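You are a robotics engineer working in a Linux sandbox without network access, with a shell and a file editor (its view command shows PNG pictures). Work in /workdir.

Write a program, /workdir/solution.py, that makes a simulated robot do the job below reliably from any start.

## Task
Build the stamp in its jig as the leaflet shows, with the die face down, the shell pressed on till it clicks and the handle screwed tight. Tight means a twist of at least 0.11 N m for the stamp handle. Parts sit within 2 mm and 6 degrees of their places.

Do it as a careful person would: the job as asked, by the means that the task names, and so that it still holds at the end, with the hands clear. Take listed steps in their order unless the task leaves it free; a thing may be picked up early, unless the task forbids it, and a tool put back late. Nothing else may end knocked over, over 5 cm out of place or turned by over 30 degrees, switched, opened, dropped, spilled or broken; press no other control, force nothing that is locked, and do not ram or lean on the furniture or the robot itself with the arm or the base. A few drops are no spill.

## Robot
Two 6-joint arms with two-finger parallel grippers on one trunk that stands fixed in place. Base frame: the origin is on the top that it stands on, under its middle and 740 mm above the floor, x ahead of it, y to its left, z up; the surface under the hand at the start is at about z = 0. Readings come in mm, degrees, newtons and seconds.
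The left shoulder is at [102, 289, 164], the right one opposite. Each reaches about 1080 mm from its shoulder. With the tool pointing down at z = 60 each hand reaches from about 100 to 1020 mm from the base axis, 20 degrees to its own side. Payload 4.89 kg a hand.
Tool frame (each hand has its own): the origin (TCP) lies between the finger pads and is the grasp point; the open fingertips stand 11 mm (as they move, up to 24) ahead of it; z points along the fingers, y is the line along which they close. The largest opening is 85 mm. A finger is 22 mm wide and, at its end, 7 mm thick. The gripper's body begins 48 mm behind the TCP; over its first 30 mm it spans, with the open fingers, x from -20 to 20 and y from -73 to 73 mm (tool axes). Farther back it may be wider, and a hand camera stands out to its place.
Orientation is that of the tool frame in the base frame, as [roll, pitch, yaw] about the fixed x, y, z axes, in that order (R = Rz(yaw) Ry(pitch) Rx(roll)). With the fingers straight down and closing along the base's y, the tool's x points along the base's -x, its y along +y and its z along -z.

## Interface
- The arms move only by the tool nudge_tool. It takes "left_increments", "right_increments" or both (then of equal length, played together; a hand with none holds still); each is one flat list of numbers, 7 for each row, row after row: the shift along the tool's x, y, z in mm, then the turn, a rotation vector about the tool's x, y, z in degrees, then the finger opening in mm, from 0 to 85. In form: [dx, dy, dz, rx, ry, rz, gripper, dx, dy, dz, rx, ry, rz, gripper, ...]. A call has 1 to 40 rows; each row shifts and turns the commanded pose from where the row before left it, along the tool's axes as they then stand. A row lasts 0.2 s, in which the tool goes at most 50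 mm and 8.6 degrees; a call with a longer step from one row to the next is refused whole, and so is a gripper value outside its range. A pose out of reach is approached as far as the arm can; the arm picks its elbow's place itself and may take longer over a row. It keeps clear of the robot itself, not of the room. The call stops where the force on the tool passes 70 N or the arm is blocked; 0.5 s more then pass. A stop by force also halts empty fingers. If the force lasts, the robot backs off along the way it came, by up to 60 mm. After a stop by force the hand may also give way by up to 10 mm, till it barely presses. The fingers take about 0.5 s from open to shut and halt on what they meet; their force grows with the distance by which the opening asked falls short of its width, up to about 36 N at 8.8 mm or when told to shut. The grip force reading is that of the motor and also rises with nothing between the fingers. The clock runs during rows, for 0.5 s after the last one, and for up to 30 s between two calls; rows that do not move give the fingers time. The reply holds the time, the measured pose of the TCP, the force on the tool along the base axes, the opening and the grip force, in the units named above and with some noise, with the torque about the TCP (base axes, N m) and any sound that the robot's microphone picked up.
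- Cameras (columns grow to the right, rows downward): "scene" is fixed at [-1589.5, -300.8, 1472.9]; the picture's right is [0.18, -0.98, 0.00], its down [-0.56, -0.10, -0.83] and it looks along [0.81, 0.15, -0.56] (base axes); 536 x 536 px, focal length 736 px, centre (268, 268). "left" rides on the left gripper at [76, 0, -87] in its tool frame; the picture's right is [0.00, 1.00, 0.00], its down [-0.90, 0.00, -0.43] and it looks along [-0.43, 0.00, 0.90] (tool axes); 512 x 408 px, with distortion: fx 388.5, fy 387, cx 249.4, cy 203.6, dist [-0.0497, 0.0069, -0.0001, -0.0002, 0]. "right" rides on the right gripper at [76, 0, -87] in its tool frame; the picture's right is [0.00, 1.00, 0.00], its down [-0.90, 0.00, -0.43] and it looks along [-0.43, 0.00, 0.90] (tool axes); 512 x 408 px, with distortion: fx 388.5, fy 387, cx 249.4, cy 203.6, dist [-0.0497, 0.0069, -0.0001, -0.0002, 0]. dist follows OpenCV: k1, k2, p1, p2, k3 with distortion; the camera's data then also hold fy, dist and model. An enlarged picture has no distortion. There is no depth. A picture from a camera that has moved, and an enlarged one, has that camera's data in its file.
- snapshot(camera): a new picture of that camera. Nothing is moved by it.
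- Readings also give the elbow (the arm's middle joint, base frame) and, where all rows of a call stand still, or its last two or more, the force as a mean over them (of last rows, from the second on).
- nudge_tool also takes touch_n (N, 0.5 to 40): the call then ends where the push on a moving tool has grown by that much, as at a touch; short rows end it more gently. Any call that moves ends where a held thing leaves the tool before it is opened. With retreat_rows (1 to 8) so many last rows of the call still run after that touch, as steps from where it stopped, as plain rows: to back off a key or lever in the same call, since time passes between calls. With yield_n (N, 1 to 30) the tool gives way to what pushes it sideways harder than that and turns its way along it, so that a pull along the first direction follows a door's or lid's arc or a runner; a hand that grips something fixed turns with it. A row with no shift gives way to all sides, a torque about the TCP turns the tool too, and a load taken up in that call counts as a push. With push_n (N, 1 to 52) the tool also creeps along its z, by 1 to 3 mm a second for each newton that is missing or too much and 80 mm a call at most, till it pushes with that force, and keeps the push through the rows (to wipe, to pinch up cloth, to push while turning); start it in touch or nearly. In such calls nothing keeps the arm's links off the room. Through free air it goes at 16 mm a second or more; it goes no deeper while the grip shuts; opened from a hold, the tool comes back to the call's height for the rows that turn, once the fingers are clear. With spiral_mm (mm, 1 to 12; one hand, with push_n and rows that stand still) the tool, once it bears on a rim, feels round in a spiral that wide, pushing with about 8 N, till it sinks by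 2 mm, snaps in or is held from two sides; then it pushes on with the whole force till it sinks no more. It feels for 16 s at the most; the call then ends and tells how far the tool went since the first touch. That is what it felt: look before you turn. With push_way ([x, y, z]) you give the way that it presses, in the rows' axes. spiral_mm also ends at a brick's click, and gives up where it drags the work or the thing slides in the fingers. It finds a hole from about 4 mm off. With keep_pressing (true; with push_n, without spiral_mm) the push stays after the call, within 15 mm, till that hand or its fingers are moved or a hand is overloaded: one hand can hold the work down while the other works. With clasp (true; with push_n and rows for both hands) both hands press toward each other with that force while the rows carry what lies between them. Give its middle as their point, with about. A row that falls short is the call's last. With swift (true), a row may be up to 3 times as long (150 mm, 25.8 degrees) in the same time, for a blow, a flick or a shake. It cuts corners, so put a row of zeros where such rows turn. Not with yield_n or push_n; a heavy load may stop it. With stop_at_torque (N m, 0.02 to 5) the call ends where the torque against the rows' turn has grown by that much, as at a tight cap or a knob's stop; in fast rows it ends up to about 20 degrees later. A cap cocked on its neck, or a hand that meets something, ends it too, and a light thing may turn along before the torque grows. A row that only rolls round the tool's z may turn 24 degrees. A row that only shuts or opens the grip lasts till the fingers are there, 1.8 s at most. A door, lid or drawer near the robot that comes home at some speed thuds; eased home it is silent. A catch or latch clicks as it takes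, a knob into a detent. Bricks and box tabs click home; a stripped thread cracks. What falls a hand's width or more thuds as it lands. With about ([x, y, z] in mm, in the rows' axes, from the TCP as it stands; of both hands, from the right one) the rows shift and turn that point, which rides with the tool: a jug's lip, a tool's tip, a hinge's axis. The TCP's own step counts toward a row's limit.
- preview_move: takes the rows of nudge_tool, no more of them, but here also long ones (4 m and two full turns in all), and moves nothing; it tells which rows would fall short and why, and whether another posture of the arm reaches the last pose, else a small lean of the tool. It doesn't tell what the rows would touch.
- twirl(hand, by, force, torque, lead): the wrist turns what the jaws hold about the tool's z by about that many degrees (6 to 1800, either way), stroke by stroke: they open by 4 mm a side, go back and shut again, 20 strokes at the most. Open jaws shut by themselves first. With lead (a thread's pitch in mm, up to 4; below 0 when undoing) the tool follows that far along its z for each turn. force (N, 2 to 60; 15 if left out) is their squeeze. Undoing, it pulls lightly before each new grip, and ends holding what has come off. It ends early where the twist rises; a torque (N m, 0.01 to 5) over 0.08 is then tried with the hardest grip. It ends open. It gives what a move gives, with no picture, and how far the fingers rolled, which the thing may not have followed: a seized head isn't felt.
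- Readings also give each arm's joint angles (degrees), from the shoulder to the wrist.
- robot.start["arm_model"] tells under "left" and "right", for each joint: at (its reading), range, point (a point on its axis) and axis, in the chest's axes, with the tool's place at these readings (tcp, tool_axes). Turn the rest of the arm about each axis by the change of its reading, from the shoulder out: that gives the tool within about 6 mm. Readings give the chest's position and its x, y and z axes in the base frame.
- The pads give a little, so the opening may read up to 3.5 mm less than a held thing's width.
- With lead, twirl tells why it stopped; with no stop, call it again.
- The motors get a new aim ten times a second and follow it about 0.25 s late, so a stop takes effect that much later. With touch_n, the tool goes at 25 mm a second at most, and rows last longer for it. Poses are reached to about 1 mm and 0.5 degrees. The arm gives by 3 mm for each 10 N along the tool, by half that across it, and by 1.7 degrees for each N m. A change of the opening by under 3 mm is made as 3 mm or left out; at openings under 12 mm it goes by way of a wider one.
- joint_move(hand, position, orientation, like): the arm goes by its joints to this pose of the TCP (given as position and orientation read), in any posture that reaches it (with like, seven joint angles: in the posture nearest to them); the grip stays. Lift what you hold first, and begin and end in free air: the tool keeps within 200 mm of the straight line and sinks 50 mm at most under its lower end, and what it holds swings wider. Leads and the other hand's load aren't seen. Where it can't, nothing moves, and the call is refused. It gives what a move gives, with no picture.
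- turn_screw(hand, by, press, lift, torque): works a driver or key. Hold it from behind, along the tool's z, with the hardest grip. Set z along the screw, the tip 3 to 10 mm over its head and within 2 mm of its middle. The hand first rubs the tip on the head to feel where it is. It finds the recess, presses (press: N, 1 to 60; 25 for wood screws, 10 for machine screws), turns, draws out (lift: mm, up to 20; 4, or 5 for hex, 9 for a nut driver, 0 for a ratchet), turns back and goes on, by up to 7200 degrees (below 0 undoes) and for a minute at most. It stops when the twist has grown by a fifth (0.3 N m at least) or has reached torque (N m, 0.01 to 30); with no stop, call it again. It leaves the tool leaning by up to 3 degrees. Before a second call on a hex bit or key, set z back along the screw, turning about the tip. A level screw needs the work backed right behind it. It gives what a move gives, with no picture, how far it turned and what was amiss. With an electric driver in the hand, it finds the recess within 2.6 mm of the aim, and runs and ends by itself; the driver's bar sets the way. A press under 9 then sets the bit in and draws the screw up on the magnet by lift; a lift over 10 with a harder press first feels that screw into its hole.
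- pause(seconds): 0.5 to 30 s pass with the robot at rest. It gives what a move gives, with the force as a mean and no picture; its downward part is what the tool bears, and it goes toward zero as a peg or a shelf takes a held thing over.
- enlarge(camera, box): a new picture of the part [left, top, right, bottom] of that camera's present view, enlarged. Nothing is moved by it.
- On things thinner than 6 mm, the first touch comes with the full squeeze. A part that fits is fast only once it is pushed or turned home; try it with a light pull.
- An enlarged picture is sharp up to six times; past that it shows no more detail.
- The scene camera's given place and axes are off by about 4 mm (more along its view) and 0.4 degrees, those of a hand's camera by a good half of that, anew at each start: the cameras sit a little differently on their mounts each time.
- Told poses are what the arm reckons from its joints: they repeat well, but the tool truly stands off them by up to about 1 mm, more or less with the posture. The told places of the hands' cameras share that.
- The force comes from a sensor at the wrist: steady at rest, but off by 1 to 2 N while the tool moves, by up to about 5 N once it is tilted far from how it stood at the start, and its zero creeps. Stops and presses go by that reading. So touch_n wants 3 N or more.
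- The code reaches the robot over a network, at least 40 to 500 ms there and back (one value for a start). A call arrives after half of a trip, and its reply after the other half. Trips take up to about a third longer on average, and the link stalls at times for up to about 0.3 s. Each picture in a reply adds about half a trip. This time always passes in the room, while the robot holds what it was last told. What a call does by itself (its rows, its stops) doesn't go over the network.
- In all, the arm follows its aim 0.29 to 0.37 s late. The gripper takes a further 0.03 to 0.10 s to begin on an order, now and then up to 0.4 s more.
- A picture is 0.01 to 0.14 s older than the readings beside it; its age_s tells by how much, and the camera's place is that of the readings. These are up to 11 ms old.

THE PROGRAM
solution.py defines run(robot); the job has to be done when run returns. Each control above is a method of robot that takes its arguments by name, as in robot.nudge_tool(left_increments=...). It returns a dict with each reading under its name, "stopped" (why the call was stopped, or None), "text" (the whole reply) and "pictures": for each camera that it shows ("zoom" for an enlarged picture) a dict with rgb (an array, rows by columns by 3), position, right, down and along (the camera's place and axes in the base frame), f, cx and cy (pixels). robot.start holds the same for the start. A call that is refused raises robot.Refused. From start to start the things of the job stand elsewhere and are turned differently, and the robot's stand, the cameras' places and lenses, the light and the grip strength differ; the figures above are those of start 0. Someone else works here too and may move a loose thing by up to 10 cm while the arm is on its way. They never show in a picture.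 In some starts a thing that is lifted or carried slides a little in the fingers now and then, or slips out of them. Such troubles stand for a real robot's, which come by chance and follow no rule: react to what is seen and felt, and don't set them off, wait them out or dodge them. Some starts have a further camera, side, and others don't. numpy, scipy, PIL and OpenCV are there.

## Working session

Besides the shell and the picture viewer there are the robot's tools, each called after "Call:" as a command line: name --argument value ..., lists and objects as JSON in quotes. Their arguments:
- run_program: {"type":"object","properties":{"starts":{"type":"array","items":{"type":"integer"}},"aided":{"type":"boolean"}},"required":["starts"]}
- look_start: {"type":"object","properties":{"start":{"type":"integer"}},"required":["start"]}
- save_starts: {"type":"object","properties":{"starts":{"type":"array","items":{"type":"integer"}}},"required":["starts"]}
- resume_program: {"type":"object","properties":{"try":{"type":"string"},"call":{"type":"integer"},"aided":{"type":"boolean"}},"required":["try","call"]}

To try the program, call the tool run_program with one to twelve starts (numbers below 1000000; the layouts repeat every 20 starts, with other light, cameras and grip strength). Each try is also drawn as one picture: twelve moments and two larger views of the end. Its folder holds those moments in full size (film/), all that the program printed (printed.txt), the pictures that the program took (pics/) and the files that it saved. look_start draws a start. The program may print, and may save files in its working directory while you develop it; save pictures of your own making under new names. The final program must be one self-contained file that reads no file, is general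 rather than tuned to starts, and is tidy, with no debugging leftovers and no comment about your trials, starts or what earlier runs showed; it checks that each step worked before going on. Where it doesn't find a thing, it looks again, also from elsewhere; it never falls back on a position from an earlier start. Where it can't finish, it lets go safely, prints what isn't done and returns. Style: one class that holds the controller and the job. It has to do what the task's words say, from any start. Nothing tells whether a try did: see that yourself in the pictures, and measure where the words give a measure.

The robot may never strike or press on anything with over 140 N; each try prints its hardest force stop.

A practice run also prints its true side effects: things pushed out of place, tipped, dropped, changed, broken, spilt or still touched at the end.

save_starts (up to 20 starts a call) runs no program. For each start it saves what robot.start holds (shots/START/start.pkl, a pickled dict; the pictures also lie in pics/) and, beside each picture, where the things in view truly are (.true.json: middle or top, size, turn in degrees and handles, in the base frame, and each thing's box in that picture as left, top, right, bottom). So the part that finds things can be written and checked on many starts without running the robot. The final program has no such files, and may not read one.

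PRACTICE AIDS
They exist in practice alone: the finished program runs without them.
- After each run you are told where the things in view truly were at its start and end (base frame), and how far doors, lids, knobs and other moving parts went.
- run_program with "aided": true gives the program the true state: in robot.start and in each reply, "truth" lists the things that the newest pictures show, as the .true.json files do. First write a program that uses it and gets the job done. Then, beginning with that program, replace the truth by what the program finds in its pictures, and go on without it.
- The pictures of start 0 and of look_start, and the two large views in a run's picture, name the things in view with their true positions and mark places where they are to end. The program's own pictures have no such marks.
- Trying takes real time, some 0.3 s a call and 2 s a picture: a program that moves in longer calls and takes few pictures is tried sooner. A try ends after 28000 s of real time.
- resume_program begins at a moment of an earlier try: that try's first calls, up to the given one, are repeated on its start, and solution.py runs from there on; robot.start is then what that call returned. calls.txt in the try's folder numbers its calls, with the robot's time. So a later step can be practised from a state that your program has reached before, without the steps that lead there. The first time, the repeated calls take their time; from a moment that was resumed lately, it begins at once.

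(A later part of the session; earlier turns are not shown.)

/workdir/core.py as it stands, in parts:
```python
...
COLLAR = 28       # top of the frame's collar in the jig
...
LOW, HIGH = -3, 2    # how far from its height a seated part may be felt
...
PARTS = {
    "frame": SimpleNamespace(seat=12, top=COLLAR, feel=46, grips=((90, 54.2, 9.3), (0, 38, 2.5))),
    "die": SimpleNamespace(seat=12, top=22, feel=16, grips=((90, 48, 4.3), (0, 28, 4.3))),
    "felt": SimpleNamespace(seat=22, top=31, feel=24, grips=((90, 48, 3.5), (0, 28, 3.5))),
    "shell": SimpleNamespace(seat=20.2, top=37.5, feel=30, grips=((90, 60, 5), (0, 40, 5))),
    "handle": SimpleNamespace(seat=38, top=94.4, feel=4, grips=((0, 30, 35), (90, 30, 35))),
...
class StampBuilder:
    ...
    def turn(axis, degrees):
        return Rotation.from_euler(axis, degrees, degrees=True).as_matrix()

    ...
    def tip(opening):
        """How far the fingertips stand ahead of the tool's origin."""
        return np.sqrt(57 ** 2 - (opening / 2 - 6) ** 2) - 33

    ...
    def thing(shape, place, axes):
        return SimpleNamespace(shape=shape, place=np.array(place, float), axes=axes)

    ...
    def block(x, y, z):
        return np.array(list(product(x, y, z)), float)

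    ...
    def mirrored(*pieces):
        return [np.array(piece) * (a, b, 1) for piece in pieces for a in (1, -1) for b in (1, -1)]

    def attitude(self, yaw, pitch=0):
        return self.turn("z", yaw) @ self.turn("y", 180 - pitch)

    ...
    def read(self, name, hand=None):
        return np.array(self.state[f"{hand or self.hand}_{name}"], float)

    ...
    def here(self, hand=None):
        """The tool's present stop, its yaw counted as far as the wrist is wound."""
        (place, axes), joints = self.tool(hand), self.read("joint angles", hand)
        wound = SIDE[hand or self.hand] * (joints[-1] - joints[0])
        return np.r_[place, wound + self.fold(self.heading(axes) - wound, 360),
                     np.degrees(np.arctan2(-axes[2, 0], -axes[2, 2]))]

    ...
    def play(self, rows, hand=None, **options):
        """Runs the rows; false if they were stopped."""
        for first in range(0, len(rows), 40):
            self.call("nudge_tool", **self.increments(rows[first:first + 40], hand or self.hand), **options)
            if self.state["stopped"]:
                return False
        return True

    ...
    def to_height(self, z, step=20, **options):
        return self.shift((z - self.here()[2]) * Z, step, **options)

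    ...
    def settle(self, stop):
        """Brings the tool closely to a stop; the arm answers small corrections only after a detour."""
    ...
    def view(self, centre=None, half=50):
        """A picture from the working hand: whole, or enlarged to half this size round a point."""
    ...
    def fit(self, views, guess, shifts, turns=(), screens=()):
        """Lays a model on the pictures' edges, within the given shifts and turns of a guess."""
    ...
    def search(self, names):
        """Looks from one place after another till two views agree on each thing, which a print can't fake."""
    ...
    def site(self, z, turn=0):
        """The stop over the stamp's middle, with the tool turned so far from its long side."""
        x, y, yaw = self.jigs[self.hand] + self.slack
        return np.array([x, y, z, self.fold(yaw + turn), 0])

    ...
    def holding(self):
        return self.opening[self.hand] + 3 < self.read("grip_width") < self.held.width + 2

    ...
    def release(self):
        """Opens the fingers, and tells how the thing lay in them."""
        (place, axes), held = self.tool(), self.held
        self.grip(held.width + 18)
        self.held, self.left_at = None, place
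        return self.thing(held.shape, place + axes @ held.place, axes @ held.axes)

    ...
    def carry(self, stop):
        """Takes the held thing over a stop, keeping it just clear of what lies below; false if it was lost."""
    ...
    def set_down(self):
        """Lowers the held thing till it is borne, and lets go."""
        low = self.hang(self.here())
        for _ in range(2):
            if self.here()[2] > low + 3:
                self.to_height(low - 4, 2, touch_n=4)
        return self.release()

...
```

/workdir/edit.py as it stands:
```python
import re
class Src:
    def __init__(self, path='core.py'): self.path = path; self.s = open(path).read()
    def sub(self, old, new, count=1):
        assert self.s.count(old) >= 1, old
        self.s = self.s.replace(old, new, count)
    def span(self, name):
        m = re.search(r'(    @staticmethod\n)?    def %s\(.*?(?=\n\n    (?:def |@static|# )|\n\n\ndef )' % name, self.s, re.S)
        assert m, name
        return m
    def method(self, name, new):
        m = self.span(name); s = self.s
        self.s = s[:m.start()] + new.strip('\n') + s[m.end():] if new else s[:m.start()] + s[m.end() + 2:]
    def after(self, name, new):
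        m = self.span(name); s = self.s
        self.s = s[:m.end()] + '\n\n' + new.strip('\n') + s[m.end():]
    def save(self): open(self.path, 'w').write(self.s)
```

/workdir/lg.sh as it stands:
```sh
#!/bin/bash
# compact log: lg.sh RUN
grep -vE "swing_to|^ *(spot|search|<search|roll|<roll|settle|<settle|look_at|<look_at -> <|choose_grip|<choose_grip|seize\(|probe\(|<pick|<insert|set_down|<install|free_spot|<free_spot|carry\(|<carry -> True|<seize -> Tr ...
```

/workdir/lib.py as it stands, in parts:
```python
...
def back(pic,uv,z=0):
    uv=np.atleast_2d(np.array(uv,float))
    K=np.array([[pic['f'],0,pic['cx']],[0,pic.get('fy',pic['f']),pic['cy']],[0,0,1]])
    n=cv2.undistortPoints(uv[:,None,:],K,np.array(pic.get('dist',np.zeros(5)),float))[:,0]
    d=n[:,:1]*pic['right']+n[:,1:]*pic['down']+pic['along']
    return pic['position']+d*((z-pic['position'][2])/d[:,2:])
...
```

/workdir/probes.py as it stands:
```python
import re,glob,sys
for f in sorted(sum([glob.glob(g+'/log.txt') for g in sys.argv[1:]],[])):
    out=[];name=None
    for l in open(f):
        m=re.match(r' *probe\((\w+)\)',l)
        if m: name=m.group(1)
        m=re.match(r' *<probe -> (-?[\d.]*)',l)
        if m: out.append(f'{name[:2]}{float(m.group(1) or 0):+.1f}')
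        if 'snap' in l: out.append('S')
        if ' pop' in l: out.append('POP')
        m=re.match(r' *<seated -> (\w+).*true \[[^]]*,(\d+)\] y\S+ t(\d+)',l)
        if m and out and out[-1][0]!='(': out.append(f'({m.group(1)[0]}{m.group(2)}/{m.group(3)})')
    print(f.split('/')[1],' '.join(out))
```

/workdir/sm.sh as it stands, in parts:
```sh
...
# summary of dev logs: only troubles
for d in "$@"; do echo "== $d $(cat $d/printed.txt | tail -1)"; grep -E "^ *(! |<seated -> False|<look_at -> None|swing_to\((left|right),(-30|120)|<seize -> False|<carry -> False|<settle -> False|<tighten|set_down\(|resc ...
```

Call:
run_program --starts '[2,9,17]' --aided true

```text
start 2: the program ran to its end; ended at 638 s after 317 calls; force stops 0; side effects: none; picture: runs/029_start2/film.png
truly, at the start (base frame, mm): stamp frame middle [364.0, -183.0, 8.0], turned -37.0 degrees; stamp die middle [219.0, 137.0, 5.0], turned -94.0 degrees; ink felt middle [295.0, 175.0, 5.0], turned 61.0 degrees; stamp shell middle [206.0, 12.0, 14.0], turned -12.0 degrees; stamp handle middle [223.0, -155.0, 14.0], turned 115.0 degrees; leaflet middle [635.0, -72.0, 133.0], turned -86.0 degrees; box of label rolls middle [700.0, -550.0, 31.0], turned -97.0 degrees; pack of photo paper middle [662.0, 557.0, 39.0], turned -93.0 degrees
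truly, at the end (base frame, mm): stamp frame middle [340.0, 0.0, 20.0], turned -90.0 degrees; stamp die middle [340.0, -1.0, 17.0], turned -91.0 degrees; ink felt middle [340.0, -1.0, 27.0], turned 89.0 degrees; stamp shell middle [340.0, 0.0, 33.0], turned -90.0 degrees; stamp handle middle [340.0, 0.0, 66.0], turned -76.0 degrees; leaflet middle [635.0, -72.0, 133.0], turned -86.0 degrees
ERR frame 1.1
ERR die -1.8
die time: 175.4
left_position: [187.3, 639.3, 670.0]
left_orientation: [180.0, -0.1, -90.0]
left_contact_force: [-0.7, -0.6, -0.2]
left_mean force: [-0.37, -0.34, -0.33]
left_ft_torque: [0.07, -0.09, -0.01]
left_grip_width: 85.2
left_gripper_force: 0.1
left_joint angles: [-91.7, -12.3, 0.0, 44.1, 31.7, 90.0, -1.7]
left_elbow: [69.7, 329.1, 578.9]
right_position: [342.4, -1.2, 50.2]
right_orientation: 
ERR felt -1.4
felt time: 218.7
left_position: [187.3, 639.3, 670.0]
left_orientation: [180.0, -0.1, -90.0]
left_contact_force: [-0.3, -0.3, -0.3]
left_mean force: [-0.36, -0.19, -0.32]
left_ft_torque: [0.02, -0.03, -0.01]
left_grip_width: 85.2
left_gripper_force: 0.0
left_joint angles: [-91.7, -12.3, 0.0, 44.1, 31.7, 90.0, -1.7]
left_elbow: [69.7, 329.1, 578.9]
right_position: [341.5, -1.8, 50.6]
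right_orientation: 
ERR shell 1.4
shell time: 256.1
left_position: [187.2, 639.3, 670.0]
left_orientation: [180.0, -0.1, -90.0]
left_contact_force: [0.0, 0.0, -0.1]
left_mean force: [-0.43, -0.13, -0.24]
left_ft_torque: [-0.02, 0.02, -0.01]
left_grip_width: 85.2
left_gripper_force: 0.2
left_joint angles: [-91.7, -12.3, 0.0, 44.1, 31.7, 90.0, -1.7]
left_elbow: [70.0, 329.0, 578.9]
right_position: [339.7, 1.3, 44.5]
right_orientation: [18
ERR handle 1.2
handle time: 373.2
left_position: [187.2, 639.3, 670.0]
left_orientation: [180.0, -0.1, -90.0]
left_contact_force: [-0.2, 0.1, 0.2]
left_mean force: [-0.1, -0.22, 0.01]
left_ft_torque: [-0.03, -0.01, 0.01]
left_grip_width: 85.2
left_gripper_force: 0.1
left_joint angles: [-91.7, -12.3, 0.0, 44.1, 31.7, 90.0, -1.7]
left_elbow: [70.0, 329.0, 578.9]
right_position: [341.5, 0.6, 100.6]
right_orientation: [179
The stamp is built.

start 9: the program ran to its end; ended at 568 s after 272 calls; force stops 0; side effects: none; picture: runs/029_start9/film.png
truly, at the start (base frame, mm): stamp frame middle [337.0, 129.0, 8.0], turned -83.0 degrees; stamp die middle [185.0, 45.0, 5.0], turned 167.0 degrees; ink felt middle [467.0, 110.0, 5.0], turned -78.0 degrees; stamp shell middle [370.0, -154.0, 14.0], turned -42.0 degrees; stamp handle middle [235.0, -47.0, 14.0], turned -82.0 degrees; leaflet middle [648.0, 33.0, 133.0], turned -90.0 degrees; box of label rolls middle [700.0, -550.0, 31.0], turned -97.0 degrees; pack of photo paper middle [662.0, 557.0, 39.0], turned -93.0 degrees; pack of photo paper middle [660.0, 560.0, 13.0], turned -86.0 degrees
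truly, at the end (base frame, mm): stamp frame middle [340.0, 0.0, 20.0], turned -91.0 degrees; stamp die middle [340.0, -1.0, 17.0], turned 89.0 degrees; ink felt middle [340.0, -1.0, 27.0], turned -91.0 degrees; stamp shell middle [340.0, 0.0, 33.0], turned -91.0 degrees; stamp handle middle [340.0, 0.0, 66.0], turned 107.0 degrees; leaflet middle [648.0, 33.0, 133.0], turned -90.0 degrees
ERR frame -1.6
frame time: 90.7
left_position: [187.0, 639.6, 669.4]
left_orientation: [179.9, 0.0, -90.1]
left_contact_force: [0.0, 0.1, -0.4]
left_mean force: [-0.05, 0.03, -0.39]
left_ft_torque: [0.01, -0.01, -0.01]
left_grip_width: 85.1
left_gripper_force: 0.0
left_joint angles: [-91.7, -12.5, 0.0, 44.4, 31.9, 90.1, -1.8]
left_elbow: [70.0, 328.9, 579.1]
right_position: [340.2, 0.1, 41.8]
right_orientation: [179.6
ERR die -1.3
die time: 128.5
left_position: [187.0, 639.6, 669.5]
left_orientation: [179.9, 0.0, -90.0]
left_contact_force: [0.3, 0.0, -0.3]
left_mean force: [0.05, 0.0, -0.41]
left_ft_torque: [0.02, 0.02, 0.0]
left_grip_width: 85.1
left_gripper_force: 0.0
left_joint angles: [-91.7, -12.5, 0.0, 44.4, 31.9, 90.1, -1.8]
left_elbow: [70.0, 328.9, 579.1]
right_position: [340.4, -0.1, 49.4]
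right_orientation: [-179.9, 
ERR felt 1.8
felt time: 172.6
left_position: [187.0, 639.6, 669.5]
left_orientation: [179.9, 0.0, -90.0]
left_contact_force: [-0.1, 0.0, -0.3]
left_mean force: [0.05, 0.01, -0.36]
left_ft_torque: [0.02, -0.04, 0.0]
left_grip_width: 85.1
left_gripper_force: 0.0
left_joint angles: [-91.7, -12.5, 0.0, 44.4, 31.9, 90.1, -1.8]
left_elbow: [70.0, 328.9, 579.1]
right_position: [340.5, -2.6, 49.3]
right_orientation: [-179.
ERR shell 1.3
ERR handle -1.3
The stamp is built.

start 17: the program ran to its end; ended at 565 s after 265 calls; force stops 0; side effects: none; picture: runs/029_start17/film.png
truly, at the start (base frame, mm): leaflet middle [615.0, -51.0, 133.0], turned -106.0 degrees; box of label rolls middle [700.0, -550.0, 31.0], turned -97.0 degrees
truly, at the end (base frame, mm): stamp frame middle [340.0, 0.0, 20.0], turned 89.0 degrees; stamp shell middle [340.0, 0.0, 33.0], turned 89.0 degrees; stamp handle middle [340.0, 0.0, 66.0], turned -73.0 degrees; leaflet middle [615.0, -51.0, 133.0], turned -106.0 degrees
ERR frame -1.6
ERR die 1.2
ERR felt 1.7
felt time: 166.0
left_position: [187.3, 639.3, 670.4]
left_orientation: [-179.9, 0.1, -90.2]
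left_contact_force: [0.1, -0.5, -0.4]
left_mean force: [0.18, -0.57, -0.25]
left_ft_torque: [0.07, 0.01, 0.0]
left_grip_width: 85.2
left_gripper_force: 0.0
left_joint angles: [-91.9, -12.5, 0.0, 44.3, 31.9, 89.9, -2.1]
left_elbow: [70.0, 328.0, 578.8]
right_position: [342.4, 2.0, 48.9]
right_orientation: [-179.
ERR shell -1.6
shell time: 200.2
left_position: [187.2, 639.3, 670.4]
left_orientation: [-179.9, 0.1, -90.2]
left_contact_force: [0.2, -0.4, -0.6]
left_mean force: [0.08, -0.51, -0.48]
left_ft_torque: [0.08, 0.03, -0.01]
left_grip_width: 85.2
left_gripper_force: 0.0
left_joint angles: [-91.9, -12.5, 0.0, 44.3, 31.9, 89.9, -2.1]
left_elbow: [70.0, 328.0, 578.8]
right_position: [340.8, 0.1, 44.2]
right_orientation: [180
ERR handle -1.5
handle time: 320.8
left_position: [187.2, 639.3, 670.4]
left_orientation: [-179.9, 0.1, -90.2]
left_contact_force: [0.1, 0.1, -0.3]
left_mean force: [-0.01, 0.11, -0.28]
left_ft_torque: [-0.01, 0.01, 0.0]
left_grip_width: 85.2
left_gripper_force: 0.0
left_joint angles: [-91.9, -12.5, 0.0, 44.3, 31.9, 89.9, -2.1]
left_elbow: [70.0, 328.0, 578.8]
right_position: [341.1, 0.3, 101.3]
right_orientation: [179.
The stamp is built.
```

```bash
cd /workdir; for f in runs/029_*; do echo $f; grep -E "ERR|^    ! |^  ! |<insert|<seated|<locate" $f/log.txt | sed -e 's/^ *//' -e 's/stopped in row//' -e 's/the force on the tool changed by as much as was asked; the commanded pose now/touch/' -e 's/nudge_tool//' | grep -vE "torque grew" | cut -c1-150 | grep -A3 ERR | grep -vE "^--" ; done | head -70; python3 probes.py 'runs/029_*'
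```

```text
runs/029_start17
ERR frame -1.5897444035031634
<insert -> None @[339.6,-0.8,41.5,-0,0] w=54.0  
<seated -> True @[339.5,-1.1,49,0,0] w=46.0 true [339,0,20] y90.0 t0 
ERR die 1.2259089823998266
<insert -> None @[340,-1.1,50,0.2,0] w=48.0  
<seated -> True @[339,-0.9,45.7,0.2,-0.2] w=16.0 true [339,0,17] y90.0 t0 
ERR felt 1.6829433983531263
!  #83  7 (right hand): touch l  [342.2, -0.6, 54.0] F [-1.2, 0.7, 0.4] w 44.0 
!  #84  3 (right hand): it sank and bears again, or is held from two sides; the commanded pose is now t  [342.4, 2.0, 48.9] F [-1.1, -0.2, 0.5] w 44.0
<insert -> None @[342.4,2,48.9,0.1,-0.7] w=44.0  
ERR shell -1.552959315614057
!  #101  8 (right hand): touch l  [338.8, -1.0, 54.4] F [-0.6, 0.4, 1.6] w 59.6 
!  #102  3 (right hand): it sank and bears again, or is held from two sides; the commanded pose is now t  [340.8, 0.1, 44.2] F [-0.8, 0.7, 1.2] w 59.6
<insert -> None @[340.8,0.1,44.2,-0.2,-0.1] w=59.6  
ERR handle -1.4914978003983532
!  #160  7 (right hand): touch l  [340.1, -1.2, 104.9] F [-0.2, 1.0, 0.1] w 29.6 
<insert -> None @[341.1,0.3,101.3,88.5,-0.2] w=29.6  
runs/029_start2
ERR frame 1.077936399754797
!  #78  8 (right hand): touch l  [341.3, 1.1, 45.1] F [-0.8, 0.6, -0.6] w 54.0 
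<insert -> None @[341.3,1.1,45.1,0.3,-0.2] w=54.0  
<seated -> True @[341.1,1,50.2,0.3,-0.2] w=46.0 true [341,0,20] y-90.0 t0 
ERR die -1.757284633949519
!  #98  3 (right hand): it sank and bears again, or is held from two sides; the commanded pose is now t  [342.4, -1.2, 50.2] F [-0.8, 0.4, 1.1] w 48.0
<insert -> None @[342.4,-1.2,50.2,-0.5,-0.5] w=48.0  
<seated -> True @[341,1.1,46.7,0,-0] w=16.4 true [340,0,17] y-90.0 t0 
ERR felt -1.3564093583552743
!  #119  3 (right hand): it sank and bears again, or is held from two sides; the commanded pose is now t  [341.5, -1.8, 50.6] F [-1.1, 0.5, 0.5] w 44.
<insert -> None @[341.5,-1.8,50.6,0.3,-0.5] w=44.0  
<seated -> True @[341,0.8,55.3,0.1,-0] w=23.6 true [341,-1,26] y90.0 t0 
ERR shell 1.4001781378780858
!  #137  9 (right hand): touch l  [341.8, 1.3, 50.4] F [-0.4, 0.4, -0.5] w 59.6 
!  #138  3 (right hand): it sank and bears again, or is held from two sides; the commanded pose is now t  [339.7, 1.3, 44.5] F [0.2, 0.5, 0.0] w 59.6 
<insert -> None @[339.7,1.3,44.5,0,0.6] w=59.6  
ERR handle 1.1935723565928371
!  #195  6 (right hand): touch l  [340.5, 3.0, 104.7] F [-0.6, -0.2, 0.1] w 29.6 
<insert -> None @[341.5,0.6,100.6,88.4,1.3] w=29.2  
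runs/029_start9
ERR frame -1.5622328513395707
!  #48  6 (right hand): touch l  [338.8, 0.1, 47.6] F [-0.5, -0.2, 0.5] w 54.1 
!  #49  3 (right hand): it sank and bears again, or is held from two sides; the commanded pose is now t  [340.2, 0.1, 41.8] F [-0.4, -0.3, 1.3] w 54.1
<insert -> None @[340.2,0.1,41.8,0.61,0.8] w=54.1  
ERR die -1.2657304673430514
!  #67  3 (right hand): it sank and bears again, or is held from two sides; the commanded pose is now t  [340.4, -0.1, 49.4] F [-0.9, -0.1, 1.5] w 47.
<insert -> None @[340.4,-0.1,49.4,-0.1,-0.6] w=47.9  
<seated -> True @[340,-0.3,46.1,0.5,0.3] w=15.5 true [341,0,17] y90.0 t0 
ERR felt 1.790319834819876
!  #85  8 (right hand): touch l  [341.7, 0.3, 52.5] F [-0.4, 0.3, 1.3] w 43.9 
!  #86  3 (right hand): it sank and bears again, or is held from two sides; the commanded pose is now t  [340.5, -2.6, 49.3] F [-1.0, 0.2, 1.4] w 43.9
<insert -> None @[340.5,-2.6,49.3,-0.79,-0.6] w=43.9  
ERR shell 1.2839513378635459
!  #106  12 (right hand): touch   [341.5, -0.1, 43.8] F [0.3, -0.5, 0.0] w 59.7 
<insert -> None @[341.5,-0.1,43.8,0.1,-0.1] w=59.7  
<seated -> True @[341.3,-0.1,59.6,0,-0.1] w=30.0 true [341,0,33] y-90.0 t0 
ERR handle -1.3053368612279872
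!  #164  9 (right hand): touch l  [340.8, -1.3, 101.8] F [-0.5, 0.0, 0.9] w 29.7 
<insert -> None @[340.8,-1.3,101.8,89.9,0.1] w=29.7  
029_start17 fr-0.4 (T20/0) di-0.3 (T17/0) fe-0.4 (T26/0) sh-0.5 S sh-1.9 (T33/0) ha-0.8 ha-0.7
029_start2 fr+0.8 (T20/0) di+9.9 di+0.7 (T17/0) fe+0.6 (T26/0) sh+0.6 S sh-0.5 (T33/0) ha+0.6 ha+0.7
029_start9 fr+0.4 (T20/0) di+0.1 (T17/0) fe+0.2 (T26/0) sh+0.0 S sh-1.2 (T33/0) ha+0.4 ha+0.3
```

```bash
cd /workdir; cat > depth.py <<'E'
import re,glob,sys,collections
D=collections.defaultdict(list)
for f in sorted(sum([glob.glob(g+'/log.txt') for g in sys.argv[1:]],[])):
    z0=name=None; st=0
    for l in open(f):
        m=re.match(r' *<seize -> True @\[[^,]*,[^,]*,([\d.]+)',l)
        if m: z0=float(m.group(1))
        m=re.match(r' *insert\((\w+)',l)
        if m: name=m.group(1); st=0
        if name and '<settle' in l: st=1; continue
        if name and st==1:
            m=re.search(r'\[[-\d. ]*,[-\d. ]*, ?([\d.]+)',l)
            if m and ('! ' in l or '<insert' in l): D[name].append(round(float(m.group(1))-z0,1))
            st=0; name=None
        if '<insert' in l: name=None
for k,v in D.items(): print(k,' '.join(map(str,sorted(v))))
E
python3 depth.py 'runs/02[2-8]_*'; python3 depth.py 'runs/029_*'
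```

```text
frame 11.8 11.8 11.8 11.8 11.8 11.8 11.8 11.8 11.9 11.9 11.9 11.9 11.9 11.9 12.0 12.0 12.1 12.1 12.1 12.1 12.1 12.1 12.1 12.2 12.2 12.2 12.2 12.2 12.2 12.2 12.3 12.3 12.3 12.3 12.3 12.4 12.4 12.4 16.0
shell 20.0 20.0 20.1 20.1 20.1 20.2 20.2 20.2 20.2 20.3 20.3 20.3 20.3 20.3 20.3 20.3 20.3 20.4 20.4 20.4 20.4 20.5 20.5 20.6 20.7 22.6 23.0 24.0 24.4 25.4 25.6 27.0 27.4 27.6 27.9 27.9
handle 42.6 42.7 42.9 42.9 43.0 43.0 43.1 43.1 43.1 43.1 43.1 43.1 43.1 43.2 43.2 43.2 43.2 43.2 43.2 43.2 43.2 43.3 43.3 43.3 43.3 43.4 43.4 43.4
die 23.8 23.8 23.8 24.0 24.1 24.4 24.4 24.4 24.5 24.5 24.5 24.5 24.6 24.7 24.7 24.7 24.8 24.9 24.9 24.9 25.0 25.0 25.0 25.1 25.1 25.2 25.2 25.3 25.4 25.5
felt 24.2 24.4 24.4 24.4 24.6 24.6 24.7 24.7 24.7 24.8 24.9 25.0 25.0 25.0 25.1 25.1 25.1 25.1 25.1 25.2 25.3 25.3 25.3 25.4 25.5 25.6 25.6 26.1 26.9
frame 11.9 15.5 17.9
die 24.1 25.2 25.3
felt 25.3 28.0 28.8
shell 20.3 26.5 30.3
handle 43.2 46.0 46.1
```

```bash
cd /workdir; python3 - <<'E'
from edit import Src
s=Src()
s.method('insert','''
    def insert(self, name):
        """Lowers the held part into its place and keeps hold of it; where it stays jammed, it is put back."""
        stop, origin = self.site(0, 0 if abs(self.held.axes[0, 0]) > 0.7 else 90), self.held.origin
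        if name == "handle":
            stop[3] = 90
        elif abs(stop[3]) > 80 and stop[3] * origin[3] < 0:
            stop[3] += np.copysign(180, origin[3])
        stop[:2] -= (self.attitude(stop[3]) @ self.held.place)[:2]
        if name in ("die", "felt"):
            rest = goal = COLLAR + 0.7 + self.tip(self.held.width)
        else:
            rest = origin[2] + PARTS[name].seat
            goal = rest - 2
        if not self.carry(stop):
            return
        stop[2] = self.here()[2]
        if self.settle(stop):
            self.to_height(goal, 2, touch_n=5)
            if self.holding() and self.here()[2] > rest + JAM:
                self.play([STILL] * 3, push_n=8, spiral_mm=3)
        if not self.holding():
            self.release()
        elif self.here()[2] > rest + (5 if name in ("frame", "shell") else JAM) and self.carry(origin):
            self.set_down()
''')
s.sub("seat=38, top=94.4","seat=43.1, top=94.4")
s.s=s.s.replace("[[0] * 6]","[STILL]")
s.sub("TRIES = 12\n","STILL = (0,) * 6\nTRIES = 12\n")
s.sub("LOW, HIGH = -3, 2    # how far from its height a seated part may be felt\n","LOW, HIGH = -3, 2    # how far from its height a seated part may be felt\nJAM = 1.6         # a part that is borne so much too high has met a rim\n")
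s.save()
E
grep -n STILL core.py; awk 'length>120{print FILENAME": "FNR": "length}' core.py; python3 -m pyflakes core.py 2>&1 | head; python3 - <<'E'
import re
s=open('/workdir/core.py').read()
for n in re.findall(r'def (\w+)',s)+re.findall(r'^([A-Z]+) =',s,re.M):
    if len(re.findall(r'\b%s\b'%n,s))<2: print('unused',n)
E
```

```text
19:STILL = (0,) * 6
231:        going = self.play(self.route(stops, hand, step, 7.5) + [STILL] * 2, hand)
240:        return self.play([[*way @ self.tool()[1] / count, 0, 0, 0]] * count + [STILL] * 2, **options)
263:        self.play([STILL] * 4)
811:        rows = [[0, 0, PITCH * step / 360, 0, 0, step]] * count + [STILL] * 3
867:                self.play([STILL] * 3, push_n=8, spiral_mm=3)
core.py: 340: 128
core.py: 419: 121
core.py: 514: 129
core.py: 777: 126
python3.13: No module named pyflakes
unused __init__
unused run
```

```bash
cd /workdir; python3 - <<'E'
from edit import Src
s=Src()
s.sub('''        finger = (self.block((-12, 12), (y - 1, y + 9), (z + 1, z - 38)),
                  np.r_[self.block((-14, 14), (y + 2, y + 13), [z - 14]), self.block((-20, 20), (y, y + 36), (z - 42, z - 55))])
''','''        finger = (self.block((-12, 12), (y - 1, y + 9), (z + 1, z - 38)),
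                  np.r_[self.block((-14, 14), (y + 2, y + 13), [z - 14]),
                        self.block((-20, 20), (y, y + 36), (z - 42, z - 55))])
''')
s.sub('''            found.append(self.fit([view], self.thing(shape, cells[cell], self.turn("z", yaw)), (7 * X, 7 * Y), [12 * Z]))
''','''            guess = self.thing(shape, cells[cell], self.turn("z", yaw))
            found.append(self.fit([view], guess, (7 * X, 7 * Y), [12 * Z]))
''')
s.sub('''            return [np.pad(cv2.blur(view["likeness"], (size, size))[1:-1, 1:-1], 1, constant_values=0.2) - 0.5 for view in views]
''','''            images = [cv2.blur(view["likeness"], (size, size)) for view in views]
            return [np.pad(image[1:-1, 1:-1], 1, constant_values=0.2) - 0.5 for image in images]
''')
s.sub('''            walls = self.mirrored(self.block((29.4, 36.4), (0, 26.5), (12, 18)), self.block((13, 30), (19.4, 26.5), (12, 18)))
''','''            walls = self.mirrored(self.block((29.4, 36.4), (0, 26.5), (12, 18)),
                                  self.block((13, 30), (19.4, 26.5), (12, 18)))
''')
i=s.s.index('TRIES = 12'); j=s.s.index('\n# In the jig')
s.s=s.s[:i]+'''TRIES = 12           # for each part
HUB = 110            # height of the tool between jobs
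COLLAR = 28          # top of the frame's collar in the jig
STUD = 46            # top of the shell's stud in the jig
PITCH = 1.25         # of the handle's thread
TWIST = 0.17         # N m
SLANT = 35           # pitch of the tool before it tips a thing over,
TIPPED = -50         # and after
LOW, HIGH = -3, 2    # how far from its height a seated part may be felt
JAM = 1.6            # a part that is borne this much too high has met a rim
'''+s.s[j:]
s.sub("# In the jig, the heights of each part's underside and top, and the opening to feel for that top;","# In the jig, the heights of each part's underside as it is put in and of its top, and the opening to feel for that top;")
s.save()
E
awk 'length>120{print FILENAME": "FNR": "length}' core.py; sed -n 14,50p core.py; cat core.py dev.py > solution.py
```

```text
from scipy.stats import qmc

X, Y, Z = np.eye(3)
SIDE = {"left": 1, "right": -1}
OTHER = {"left": "right", "right": "left"}
STILL = (0,) * 6
TRIES = 12           # for each part
HUB = 110            # height of the tool between jobs
COLLAR = 28          # top of the frame's collar in the jig
STUD = 46            # top of the shell's stud in the jig
PITCH = 1.25         # of the handle's thread
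TWIST = 0.17         # N m
SLANT = 35           # pitch of the tool before it tips a thing over,
TIPPED = -50         # and after
LOW, HIGH = -3, 2    # how far from its height a seated part may be felt
JAM = 1.6            # a part that is borne this much too high has met a rim

# In the jig, the heights of each part's underside as it is put in and of its top, and the opening to feel for that top;
# the grips in order of preference, as (turn from the long side, width, height of the fingertips).
PARTS = {
    "frame": SimpleNamespace(seat=12, top=COLLAR, feel=46, grips=((90, 54.2, 9.3), (0, 38, 2.5))),
    "die": SimpleNamespace(seat=12, top=22, feel=16, grips=((90, 48, 4.3), (0, 28, 4.3))),
    "felt": SimpleNamespace(seat=22, top=31, feel=24, grips=((90, 48, 3.5), (0, 28, 3.5))),
    "shell": SimpleNamespace(seat=20.2, top=37.5, feel=30, grips=((90, 60, 5), (0, 40, 5))),
    "handle": SimpleNamespace(seat=43.1, top=94.4, feel=4, grips=((0, 30, 35), (90, 30, 35))),
}
STANDS = np.array([(0, 0, 0), (60, 420, 0), (60, -420, 0)])    # the robot's mast and its arms' feet
SHAPES = {"handle": ("lying handle", "handle")}

# Views of the table as (x, y towards the other arm, z, pitch).
SURVEY = ((302, 0, 359, -25), (302, 190, 359, -25), (302, -190, 359, -25), (300, -120, 330, -5),
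          (300, 120, 330, -5), (340, 300, 330, -10), (210, 0, 350, -30), (210, -130, 340, -35),
          (220, 150, 340, -35), (380, -300, 330, -10), (380, 60, 350, -25), (400, 330, 340, -35))


class StampBuilder:
    def __init__(self, robot):
```

Call:
run_program --starts '[0,1,3,7,10,11,12,14,15,16,18,19]' --aided true

```text
start 0: the program ran to its end; ended at 534 s after 261 calls; force stops 0; side effects: none; picture: runs/030_start0/film.png
truly, at the start (base frame, mm): stamp frame middle [397.0, 38.0, 8.0], turned -32.0 degrees; stamp die middle [400.0, 161.0, 5.0], turned -108.0 degrees; ink felt middle [212.0, 164.0, 5.0], turned -149.0 degrees; stamp shell middle [213.0, -141.0, 14.0], turned -159.0 degrees; stamp handle middle [164.0, 83.0, 14.0], turned 84.0 degrees; leaflet middle [571.0, 75.0, 133.0], turned -87.0 degrees; pack of photo paper middle [612.0, 607.0, 39.0], turned -93.0 degrees; pack of photo paper middle [610.0, 610.0, 13.0], turned -86.0 degrees
truly, at the end (base frame, mm): stamp frame middle [290.0, 50.0, 20.0], turned -90.0 degrees; stamp shell middle [290.0, 50.0, 33.0], turned -90.0 degrees; stamp handle middle [290.0, 50.0, 66.0], turned -64.0 degrees; leaflet middle [571.0, 75.0, 133.0], turned -87.0 degrees
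The stamp is built.

start 1: the program ran to its end; ended at 1531 s after 850 calls; force stops 0; side effects: none; picture: runs/030_start1/film.png
truly, at the start (base frame, mm): stamp frame middle [431.0, 134.0, 8.0], turned -94.0 degrees; stamp die middle [114.0, 65.0, 5.0], turned -149.0 degrees; ink felt middle [346.0, 136.0, 5.0], turned -87.0 degrees; stamp shell middle [273.0, -138.0, 14.0], turned -166.0 degrees; stamp handle middle [463.0, 25.0, 14.0], turned -35.0 degrees; pack of photo paper middle [662.0, 557.0, 39.0], turned -93.0 degrees; pack of photo paper middle [660.0, 560.0, 13.0], turned -86.0 degrees; leaflet middle [630.0, 107.0, 133.0], turned -88.0 degrees
truly, at the end (base frame, mm): stamp frame middle [340.0, 0.0, 20.0], turned 90.0 degrees; stamp die middle [341.0, -1.0, 17.0], turned -90.0 degrees; ink felt middle [341.0, 0.0, 27.0], turned -90.0 degrees; stamp shell middle [340.0, 0.0, 33.0], turned -90.0 degrees; stamp handle middle [340.0, 0.0, 66.0], turned 101.0 degrees; leaflet middle [630.0, 107.0, 133.0], turned -88.0 degrees
The stamp is built.

start 3: the program ran to its end; ended at 613 s after 317 calls; force stops 0; side effects: none; picture: runs/030_start3/film.png
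truly, at the start (base frame, mm): stamp frame middle [211.0, -190.0, 8.0], turned 18.0 degrees; stamp die middle [274.0, 231.0, 5.0], turned 75.0 degrees; ink felt middle [354.0, -150.0, 5.0], turned -32.0 degrees; stamp shell middle [45.0, -110.0, 14.0], turned -151.0 degrees; stamp handle middle [72.0, -261.0, 14.0], turned -84.0 degrees; leaflet middle [544.0, -32.0, 133.0], turned -88.0 degrees; box of label rolls middle [600.0, -600.0, 31.0], turned -97.0 degrees
truly, at the end (base frame, mm): stamp frame middle [240.0, -50.0, 20.0], turned 90.0 degrees; stamp shell middle [240.0, -50.0, 33.0], turned -90.0 degrees; stamp handle middle [240.0, -50.0, 66.0], turned 100.0 degrees; leaflet middle [544.0, -32.0, 133.0], turned -88.0 degrees
The stamp is built.

start 7: the program ran to its end; ended at 681 s after 349 calls; force stops 0; side effects: none; picture: runs/030_start7/film.png
truly, at the start (base frame, mm): stamp frame middle [293.0, -92.0, 8.0], turned -22.0 degrees; stamp die middle [313.0, 197.0, 5.0], turned -15.0 degrees; ink felt middle [437.0, 344.0, 5.0], turned 114.0 degrees; stamp shell middle [404.0, 208.0, 14.0], turned -130.0 degrees; stamp handle middle [362.0, -110.0, 14.0], turned 170.0 degrees; pack of photo paper middle [662.0, 657.0, 39.0], turned -93.0 degrees; leaflet middle [633.0, 218.0, 133.0], turned -80.0 degrees; pack of photo paper middle [660.0, 660.0, 13.0], turned -86.0 degrees
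truly, at the end (base frame, mm): stamp frame middle [340.0, 100.0, 20.0], turned 89.0 degrees; stamp die middle [340.0, 100.0, 17.0], turned -91.0 degrees; ink felt middle [340.0, 100.0, 27.0], turned 89.0 degrees; stamp shell middle [340.0, 100.0, 33.0], turned -91.0 degrees; stamp handle middle [340.0, 100.0, 66.0], turned 105.0 degrees; leaflet middle [633.0, 218.0, 133.0], turned -80.0 degrees
The stamp is built.

start 10: the program ran to its end; ended at 830 s after 412 calls; force stops 0; side effects: none; picture: runs/030_start10/film.png
truly, at the start (base frame, mm): stamp frame middle [312.0, -225.0, 8.0], turned -56.0 degrees; stamp die middle [472.0, 160.0, 5.0], turned 12.0 degrees; ink felt middle [220.0, 219.0, 5.0], turned 6.0 degrees; stamp shell middle [221.0, -193.0, 14.0], turned 121.0 degrees; stamp handle middle [395.0, -274.0, 14.0], turned -30.0 degrees; box of label rolls middle [700.0, -650.0, 31.0], turned -97.0 degrees; leaflet middle [605.0, -134.0, 133.0], turned -85.0 degrees
truly, at the end (base frame, mm): stamp frame middle [340.0, -100.0, 20.0], turned -90.0 degrees; stamp shell middle [340.0, -100.0, 33.0], turned 90.0 degrees; stamp handle middle [340.0, -100.0, 66.0], turned -61.0 degrees; leaflet middle [605.0, -134.0, 133.0], turned -85.0 degrees
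The stamp is built.

start 11: the program ran to its end; ended at 825 s after 403 calls; force stops 0; side effects: none; picture: runs/030_start11/film.png
truly, at the start (base frame, mm): stamp die middle [414.0, 315.0, 5.0], turned -33.0 degrees; leaflet middle [503.0, -134.0, 133.0], turned -91.0 degrees; pack of photo paper middle [562.0, 557.0, 39.0], turned -93.0 degrees; pack of photo paper middle [560.0, 560.0, 13.0], turned -86.0 degrees
truly, at the end (base frame, mm): stamp shell middle [240.0, 0.0, 33.0], turned -91.0 degrees; stamp handle middle [240.0, 0.0, 66.0], turned -56.0 degrees; leaflet middle [503.0, -134.0, 133.0], turned -91.0 degrees
The stamp is built.

start 12: the program ran to its end; ended at 550 s after 289 calls; force stops 0; side effects: none; picture: runs/030_start12/film.png
truly, at the start (base frame, mm): stamp frame middle [288.0, 120.0, 8.0], turned -146.0 degrees; stamp die middle [291.0, 12.0, 5.0], turned -141.0 degrees; ink felt middle [394.0, -246.0, 5.0], turned -114.0 degrees; stamp shell middle [228.0, -190.0, 14.0], turned -145.0 degrees; stamp handle middle [420.0, -43.0, 14.0], turned -125.0 degrees; leaflet middle [647.0, -2.0, 133.0], turned -94.0 degrees
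truly, at the end (base frame, mm): stamp frame middle [340.0, -100.0, 20.0], turned -91.0 degrees; stamp die middle [340.0, -101.0, 17.0], turned -91.0 degrees; ink felt middle [340.0, -101.0, 27.0], turned -91.0 degrees; stamp shell middle [340.0, -100.0, 33.0], turned -91.0 degrees; stamp handle middle [340.0, -100.0, 66.0], turned -73.0 degrees; leaflet middle [647.0, -2.0, 133.0], turned -94.0 degrees
The stamp is built.

start 14: the program ran to its end; ended at 628 s after 308 calls; force stops 0; side effects: none; picture: runs/030_start14/film.png
truly, at the start (base frame, mm): stamp frame middle [470.0, 98.0, 8.0], turned 113.0 degrees; stamp die middle [238.0, 66.0, 5.0], turned 71.0 degrees; ink felt middle [243.0, 304.0, 5.0], turned -9.0 degrees; stamp shell middle [471.0, -72.0, 14.0], turned -43.0 degrees; stamp handle middle [307.0, -117.0, 14.0], turned -164.0 degrees; leaflet middle [641.0, -117.0, 133.0], turned -85.0 degrees; pack of photo paper middle [662.0, 557.0, 39.0], turned -93.0 degrees; pack of photo paper middle [660.0, 560.0, 13.0], turned -86.0 degrees
truly, at the end (base frame, mm): stamp frame middle [340.0, 0.0, 20.0], turned 90.0 degrees; stamp shell middle [340.0, 0.0, 33.0], turned -90.0 degrees; stamp handle middle [340.0, 0.0, 66.0], turned 104.0 degrees; leaflet middle [641.0, -117.0, 133.0], turned -85.0 degrees
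The stamp is built.

start 15: the program ran to its end; ended at 636 s after 345 calls; force stops 0; side effects: none; picture: runs/030_start15/film.png
truly, at the start (base frame, mm): stamp frame middle [354.0, 30.0, 8.0], turned -160.0 degrees; stamp die middle [179.0, 76.0, 5.0], turned -39.0 degrees; ink felt middle [304.0, -190.0, 5.0], turned 17.0 degrees; stamp shell middle [238.0, -261.0, 14.0], turned 78.0 degrees; stamp handle middle [111.0, -52.0, 14.0], turned 150.0 degrees; leaflet middle [514.0, -130.0, 133.0], turned -92.0 degrees; box of label rolls middle [600.0, -650.0, 31.0], turned -97.0 degrees
truly, at the end (base frame, mm): stamp frame middle [240.0, -100.0, 20.0], turned -91.0 degrees; stamp shell middle [240.0, -100.0, 33.0], turned 89.0 degrees; stamp handle middle [240.0, -100.0, 66.0], turned -83.0 degrees; leaflet middle [514.0, -130.0, 133.0], turned -92.0 degrees
The stamp is built.

start 16: the program ran to its end; ended at 509 s after 262 calls; force stops 0; side effects: none; picture: runs/030_start16/film.png
truly, at the start (base frame, mm): stamp frame middle [138.0, 52.0, 8.0], turned -71.0 degrees; stamp die middle [436.0, 160.0, 5.0], turned 90.0 degrees; ink felt middle [271.0, 107.0, 5.0], turned -32.0 degrees; stamp shell middle [383.0, -89.0, 14.0], turned -67.0 degrees; stamp handle middle [216.0, -166.0, 14.0], turned 96.0 degrees; leaflet middle [557.0, -138.0, 133.0], turned -98.0 degrees; pack of photo paper middle [612.0, 507.0, 39.0], turned -93.0 degrees; box of label rolls middle [650.0, -600.0, 31.0], turned -97.0 degrees
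truly, at the end (base frame, mm): stamp frame middle [290.0, -50.0, 20.0], turned -90.0 degrees; stamp die middle [290.0, -50.0, 17.0], turned 89.0 degrees; stamp shell middle [290.0, -50.0, 33.0], turned -90.0 degrees; stamp handle middle [290.0, -50.0, 66.0], turned -74.0 degrees; leaflet middle [557.0, -138.0, 133.0], turned -98.0 degrees
The stamp is built.

start 18: the program ran to its end; ended at 605 s after 309 calls; force stops 0; side effects: none; picture: runs/030_start18/film.png
truly, at the start (base frame, mm): stamp frame middle [266.0, 71.0, 8.0], turned -22.0 degrees; stamp die middle [363.0, 229.0, 5.0], turned 127.0 degrees; ink felt middle [395.0, -126.0, 5.0], turned -38.0 degrees; stamp shell middle [419.0, -268.0, 14.0], turned -33.0 degrees; stamp handle middle [239.0, -133.0, 14.0], turned 11.0 degrees; leaflet middle [586.0, -3.0, 133.0], turned -87.0 degrees; box of label rolls middle [700.0, -550.0, 31.0], turned -97.0 degrees
truly, at the end (base frame, mm): stamp frame middle [340.0, 0.0, 20.0], turned -91.0 degrees; stamp die middle [340.0, 0.0, 17.0], turned 89.0 degrees; ink felt middle [340.0, 0.0, 27.0], turned -91.0 degrees; stamp shell middle [340.0, 0.0, 33.0], turned -91.0 degrees; stamp handle middle [340.0, 0.0, 66.0], turned -67.0 degrees; leaflet middle [586.0, -3.0, 133.0], turned -87.0 degrees
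The stamp is built.

start 19: the program ran to its end; ended at 604 s after 296 calls; force stops 0; side effects: none; picture: runs/030_start19/film.png
truly, at the start (base frame, mm): stamp frame middle [199.0, -54.0, 8.0], turned 31.0 degrees; stamp die middle [294.0, 357.0, 5.0], turned -14.0 degrees; ink felt middle [473.0, 7.0, 5.0], turned 136.0 degrees; stamp shell middle [418.0, 151.0, 14.0], turned 13.0 degrees; stamp handle middle [334.0, -204.0, 14.0], turned 36.0 degrees; leaflet middle [648.0, -105.0, 133.0], turned -84.0 degrees; pack of photo paper middle [662.0, 557.0, 39.0], turned -93.0 degrees; pack of photo paper middle [660.0, 560.0, 13.0], turned -86.0 degrees
truly, at the end (base frame, mm): stamp frame middle [340.0, 0.0, 20.0], turned 89.0 degrees; stamp die middle [340.0, 0.0, 17.0], turned -91.0 degrees; ink felt middle [340.0, 0.0, 27.0], turned 89.0 degrees; stamp shell middle [340.0, 0.0, 33.0], turned 89.0 degrees; stamp handle middle [340.0, 0.0, 66.0], turned -74.0 degrees; leaflet middle [648.0, -105.0, 133.0], turned -84.0 degrees
The stamp is built.
```

```bash
cd /workdir; ./lg.sh runs/030_start1 150 | grep -vE "^pose|^locate\(|^pick|^tip_over|^<probe" | head -120
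```

```text
install(frame) #23
! #50 stopped in row 9 (right hand): the held thing left the tool; the commanded pose is now the measured one  [339.6, 0.9, 55.8] F [0.9, 0.2, 0.1] w 
<carry -> False  
<seated -> False true [350,14,26] y-91.0 t0 
<locate -> None true [350,14,26] y-91.0 t0 
<locate -> <frame [349.7,13.7,17.1] score=0.6 yaw=-90.6> true [350,14,26] y-91.0 t0 
<set_down -> <frame [200.2,80.5,-0.73] yaw=-0.18>  
<put_right -> None true [200,80,8] y0.0 t0 
<locate -> <frame [200.6,80.2,0] yaw=-180> true [200,80,8] y0.0 t0 
<seated -> True true [341,0,20] y90.0 t0 
install(die) #146
! #156 stopped in row 12 (right hand): the held thing left the tool; the commanded pose is now the measured one  [340.6, -1.1, 61.5] F [0.2, -0.4, 0.1
<carry -> False  
<seated -> False true [340,0,18] y-90.0 t6 
<locate -> <die [340.2,2.8,19.4] score=0.47 yaw=-89.3 tilt=12> true [340,0,19] y-90.0 t6 
<seize -> False  
<seated -> False true [340,0,18] y-90.0 t6 
<locate -> <die [340.4,1.55,18.5] score=0.45 yaw=-91.1 tilt=10> true [340,0,19] y-90.0 t6 
<seize -> False  
<seated -> False true [340,0,18] y-90.0 t6 
<locate -> <die [337.8,-0.71,16] score=0.48 yaw=90.8 tilt=20> true [340,0,19] y-90.0 t6 
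<seated -> False true [340,-1,18] y-90.0 t6 
<locate -> <die [338.4,-1,14.7] score=0.49 yaw=90 tilt=14> true [340,-1,19] y-90.0 t6 
<seated -> False true [340,-1,18] y-90.0 t6 
<locate -> <die [339.6,0.26,16.9] score=0.45 yaw=-90.4 tilt=11> true [340,-1,19] y-90.0 t6 
<seated -> False true [340,-1,18] y-90.0 t6 
<locate -> <die [339.8,1.47,18.6] score=0.49 yaw=-89.6 tilt=11> true [340,-1,19] y-90.0 t6 
<seize -> False  
<seated -> False true [340,-1,18] y-90.0 t6 
<locate -> <die [338.2,-0.49,15.6] score=0.47 yaw=90.3 tilt=15> true [340,-1,19] y-90.0 t6 
<seated -> False true [340,-1,18] y-90.0 t6 
<locate -> <die [338.9,-0.14,15.5] score=0.49 yaw=-91.2 tilt=12> true [340,-1,19] y-90.0 t6 
<seated -> False true [340,0,18] y-90.0 t6 
<locate -> <die [338.2,-0.46,15] score=0.49 yaw=-90 tilt=14> true [340,0,19] y-90.0 t6 
<seated -> False true [340,-1,18] y-90.0 t6 
<locate -> <die [337.7,-0.62,15.7] score=0.49 yaw=90.5 tilt=18> true [340,-1,19] y-90.0 t6 
<seated -> True true [340,-1,17] y-90.0 t0 
install(felt) #618
<seated -> True true [341,0,26] y-90.0 t0 
install(shell) #637
! #649 stopped in row 3 (right hand): it sank and bears again, or is held from two sides; the commanded pose is now t  [339.5, 0.9, 48.7] F [2.0, -0.4
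<set_down -> <shell [272.5,-138.4,5] yaw=14.1>  
<locate -> <shell [272.4,-138.2,0] yaw=13.8> true [273,-138,14] y-166.0 t0 
! #695 None snap [341.0, 1.0, 59.5] F [-4.1, -0.9, 23.5] w 26.0 
! #696 stopped in row 3 (right hand): the held thing left the tool; the commanded pose is now the measured one  [340.6, 0.1, 65.7] F [0.0, 0.2, -1.3] 
<click -> True  
<seated -> True true [340,0,33] y-90.0 t0 
install(handle) #699
HELD true [200,65,21] y-60.0 t72
<set_down -> <lying handle [200.4,80.2,11.4] yaw=89.8>  
HELD true [199,94,42] y-78.0 t1
<set_down -> <lying handle [199.2,108.6,41.2] yaw=90 tilt=85>  
<tip_over -> <lying handle [199.2,108.6,41.2] yaw=90 tilt=85>  
<put_right -> None true [200,94,28] y-78.0 t0 
HELD true [340,1,83] y95.0 t0
screw() #744
<click -> True  
<screw -> True  
cpu 146.501651936 {'right': array([ 3.40070594e+02, -4.91999784e-02,  8.98994468e+01])}
```

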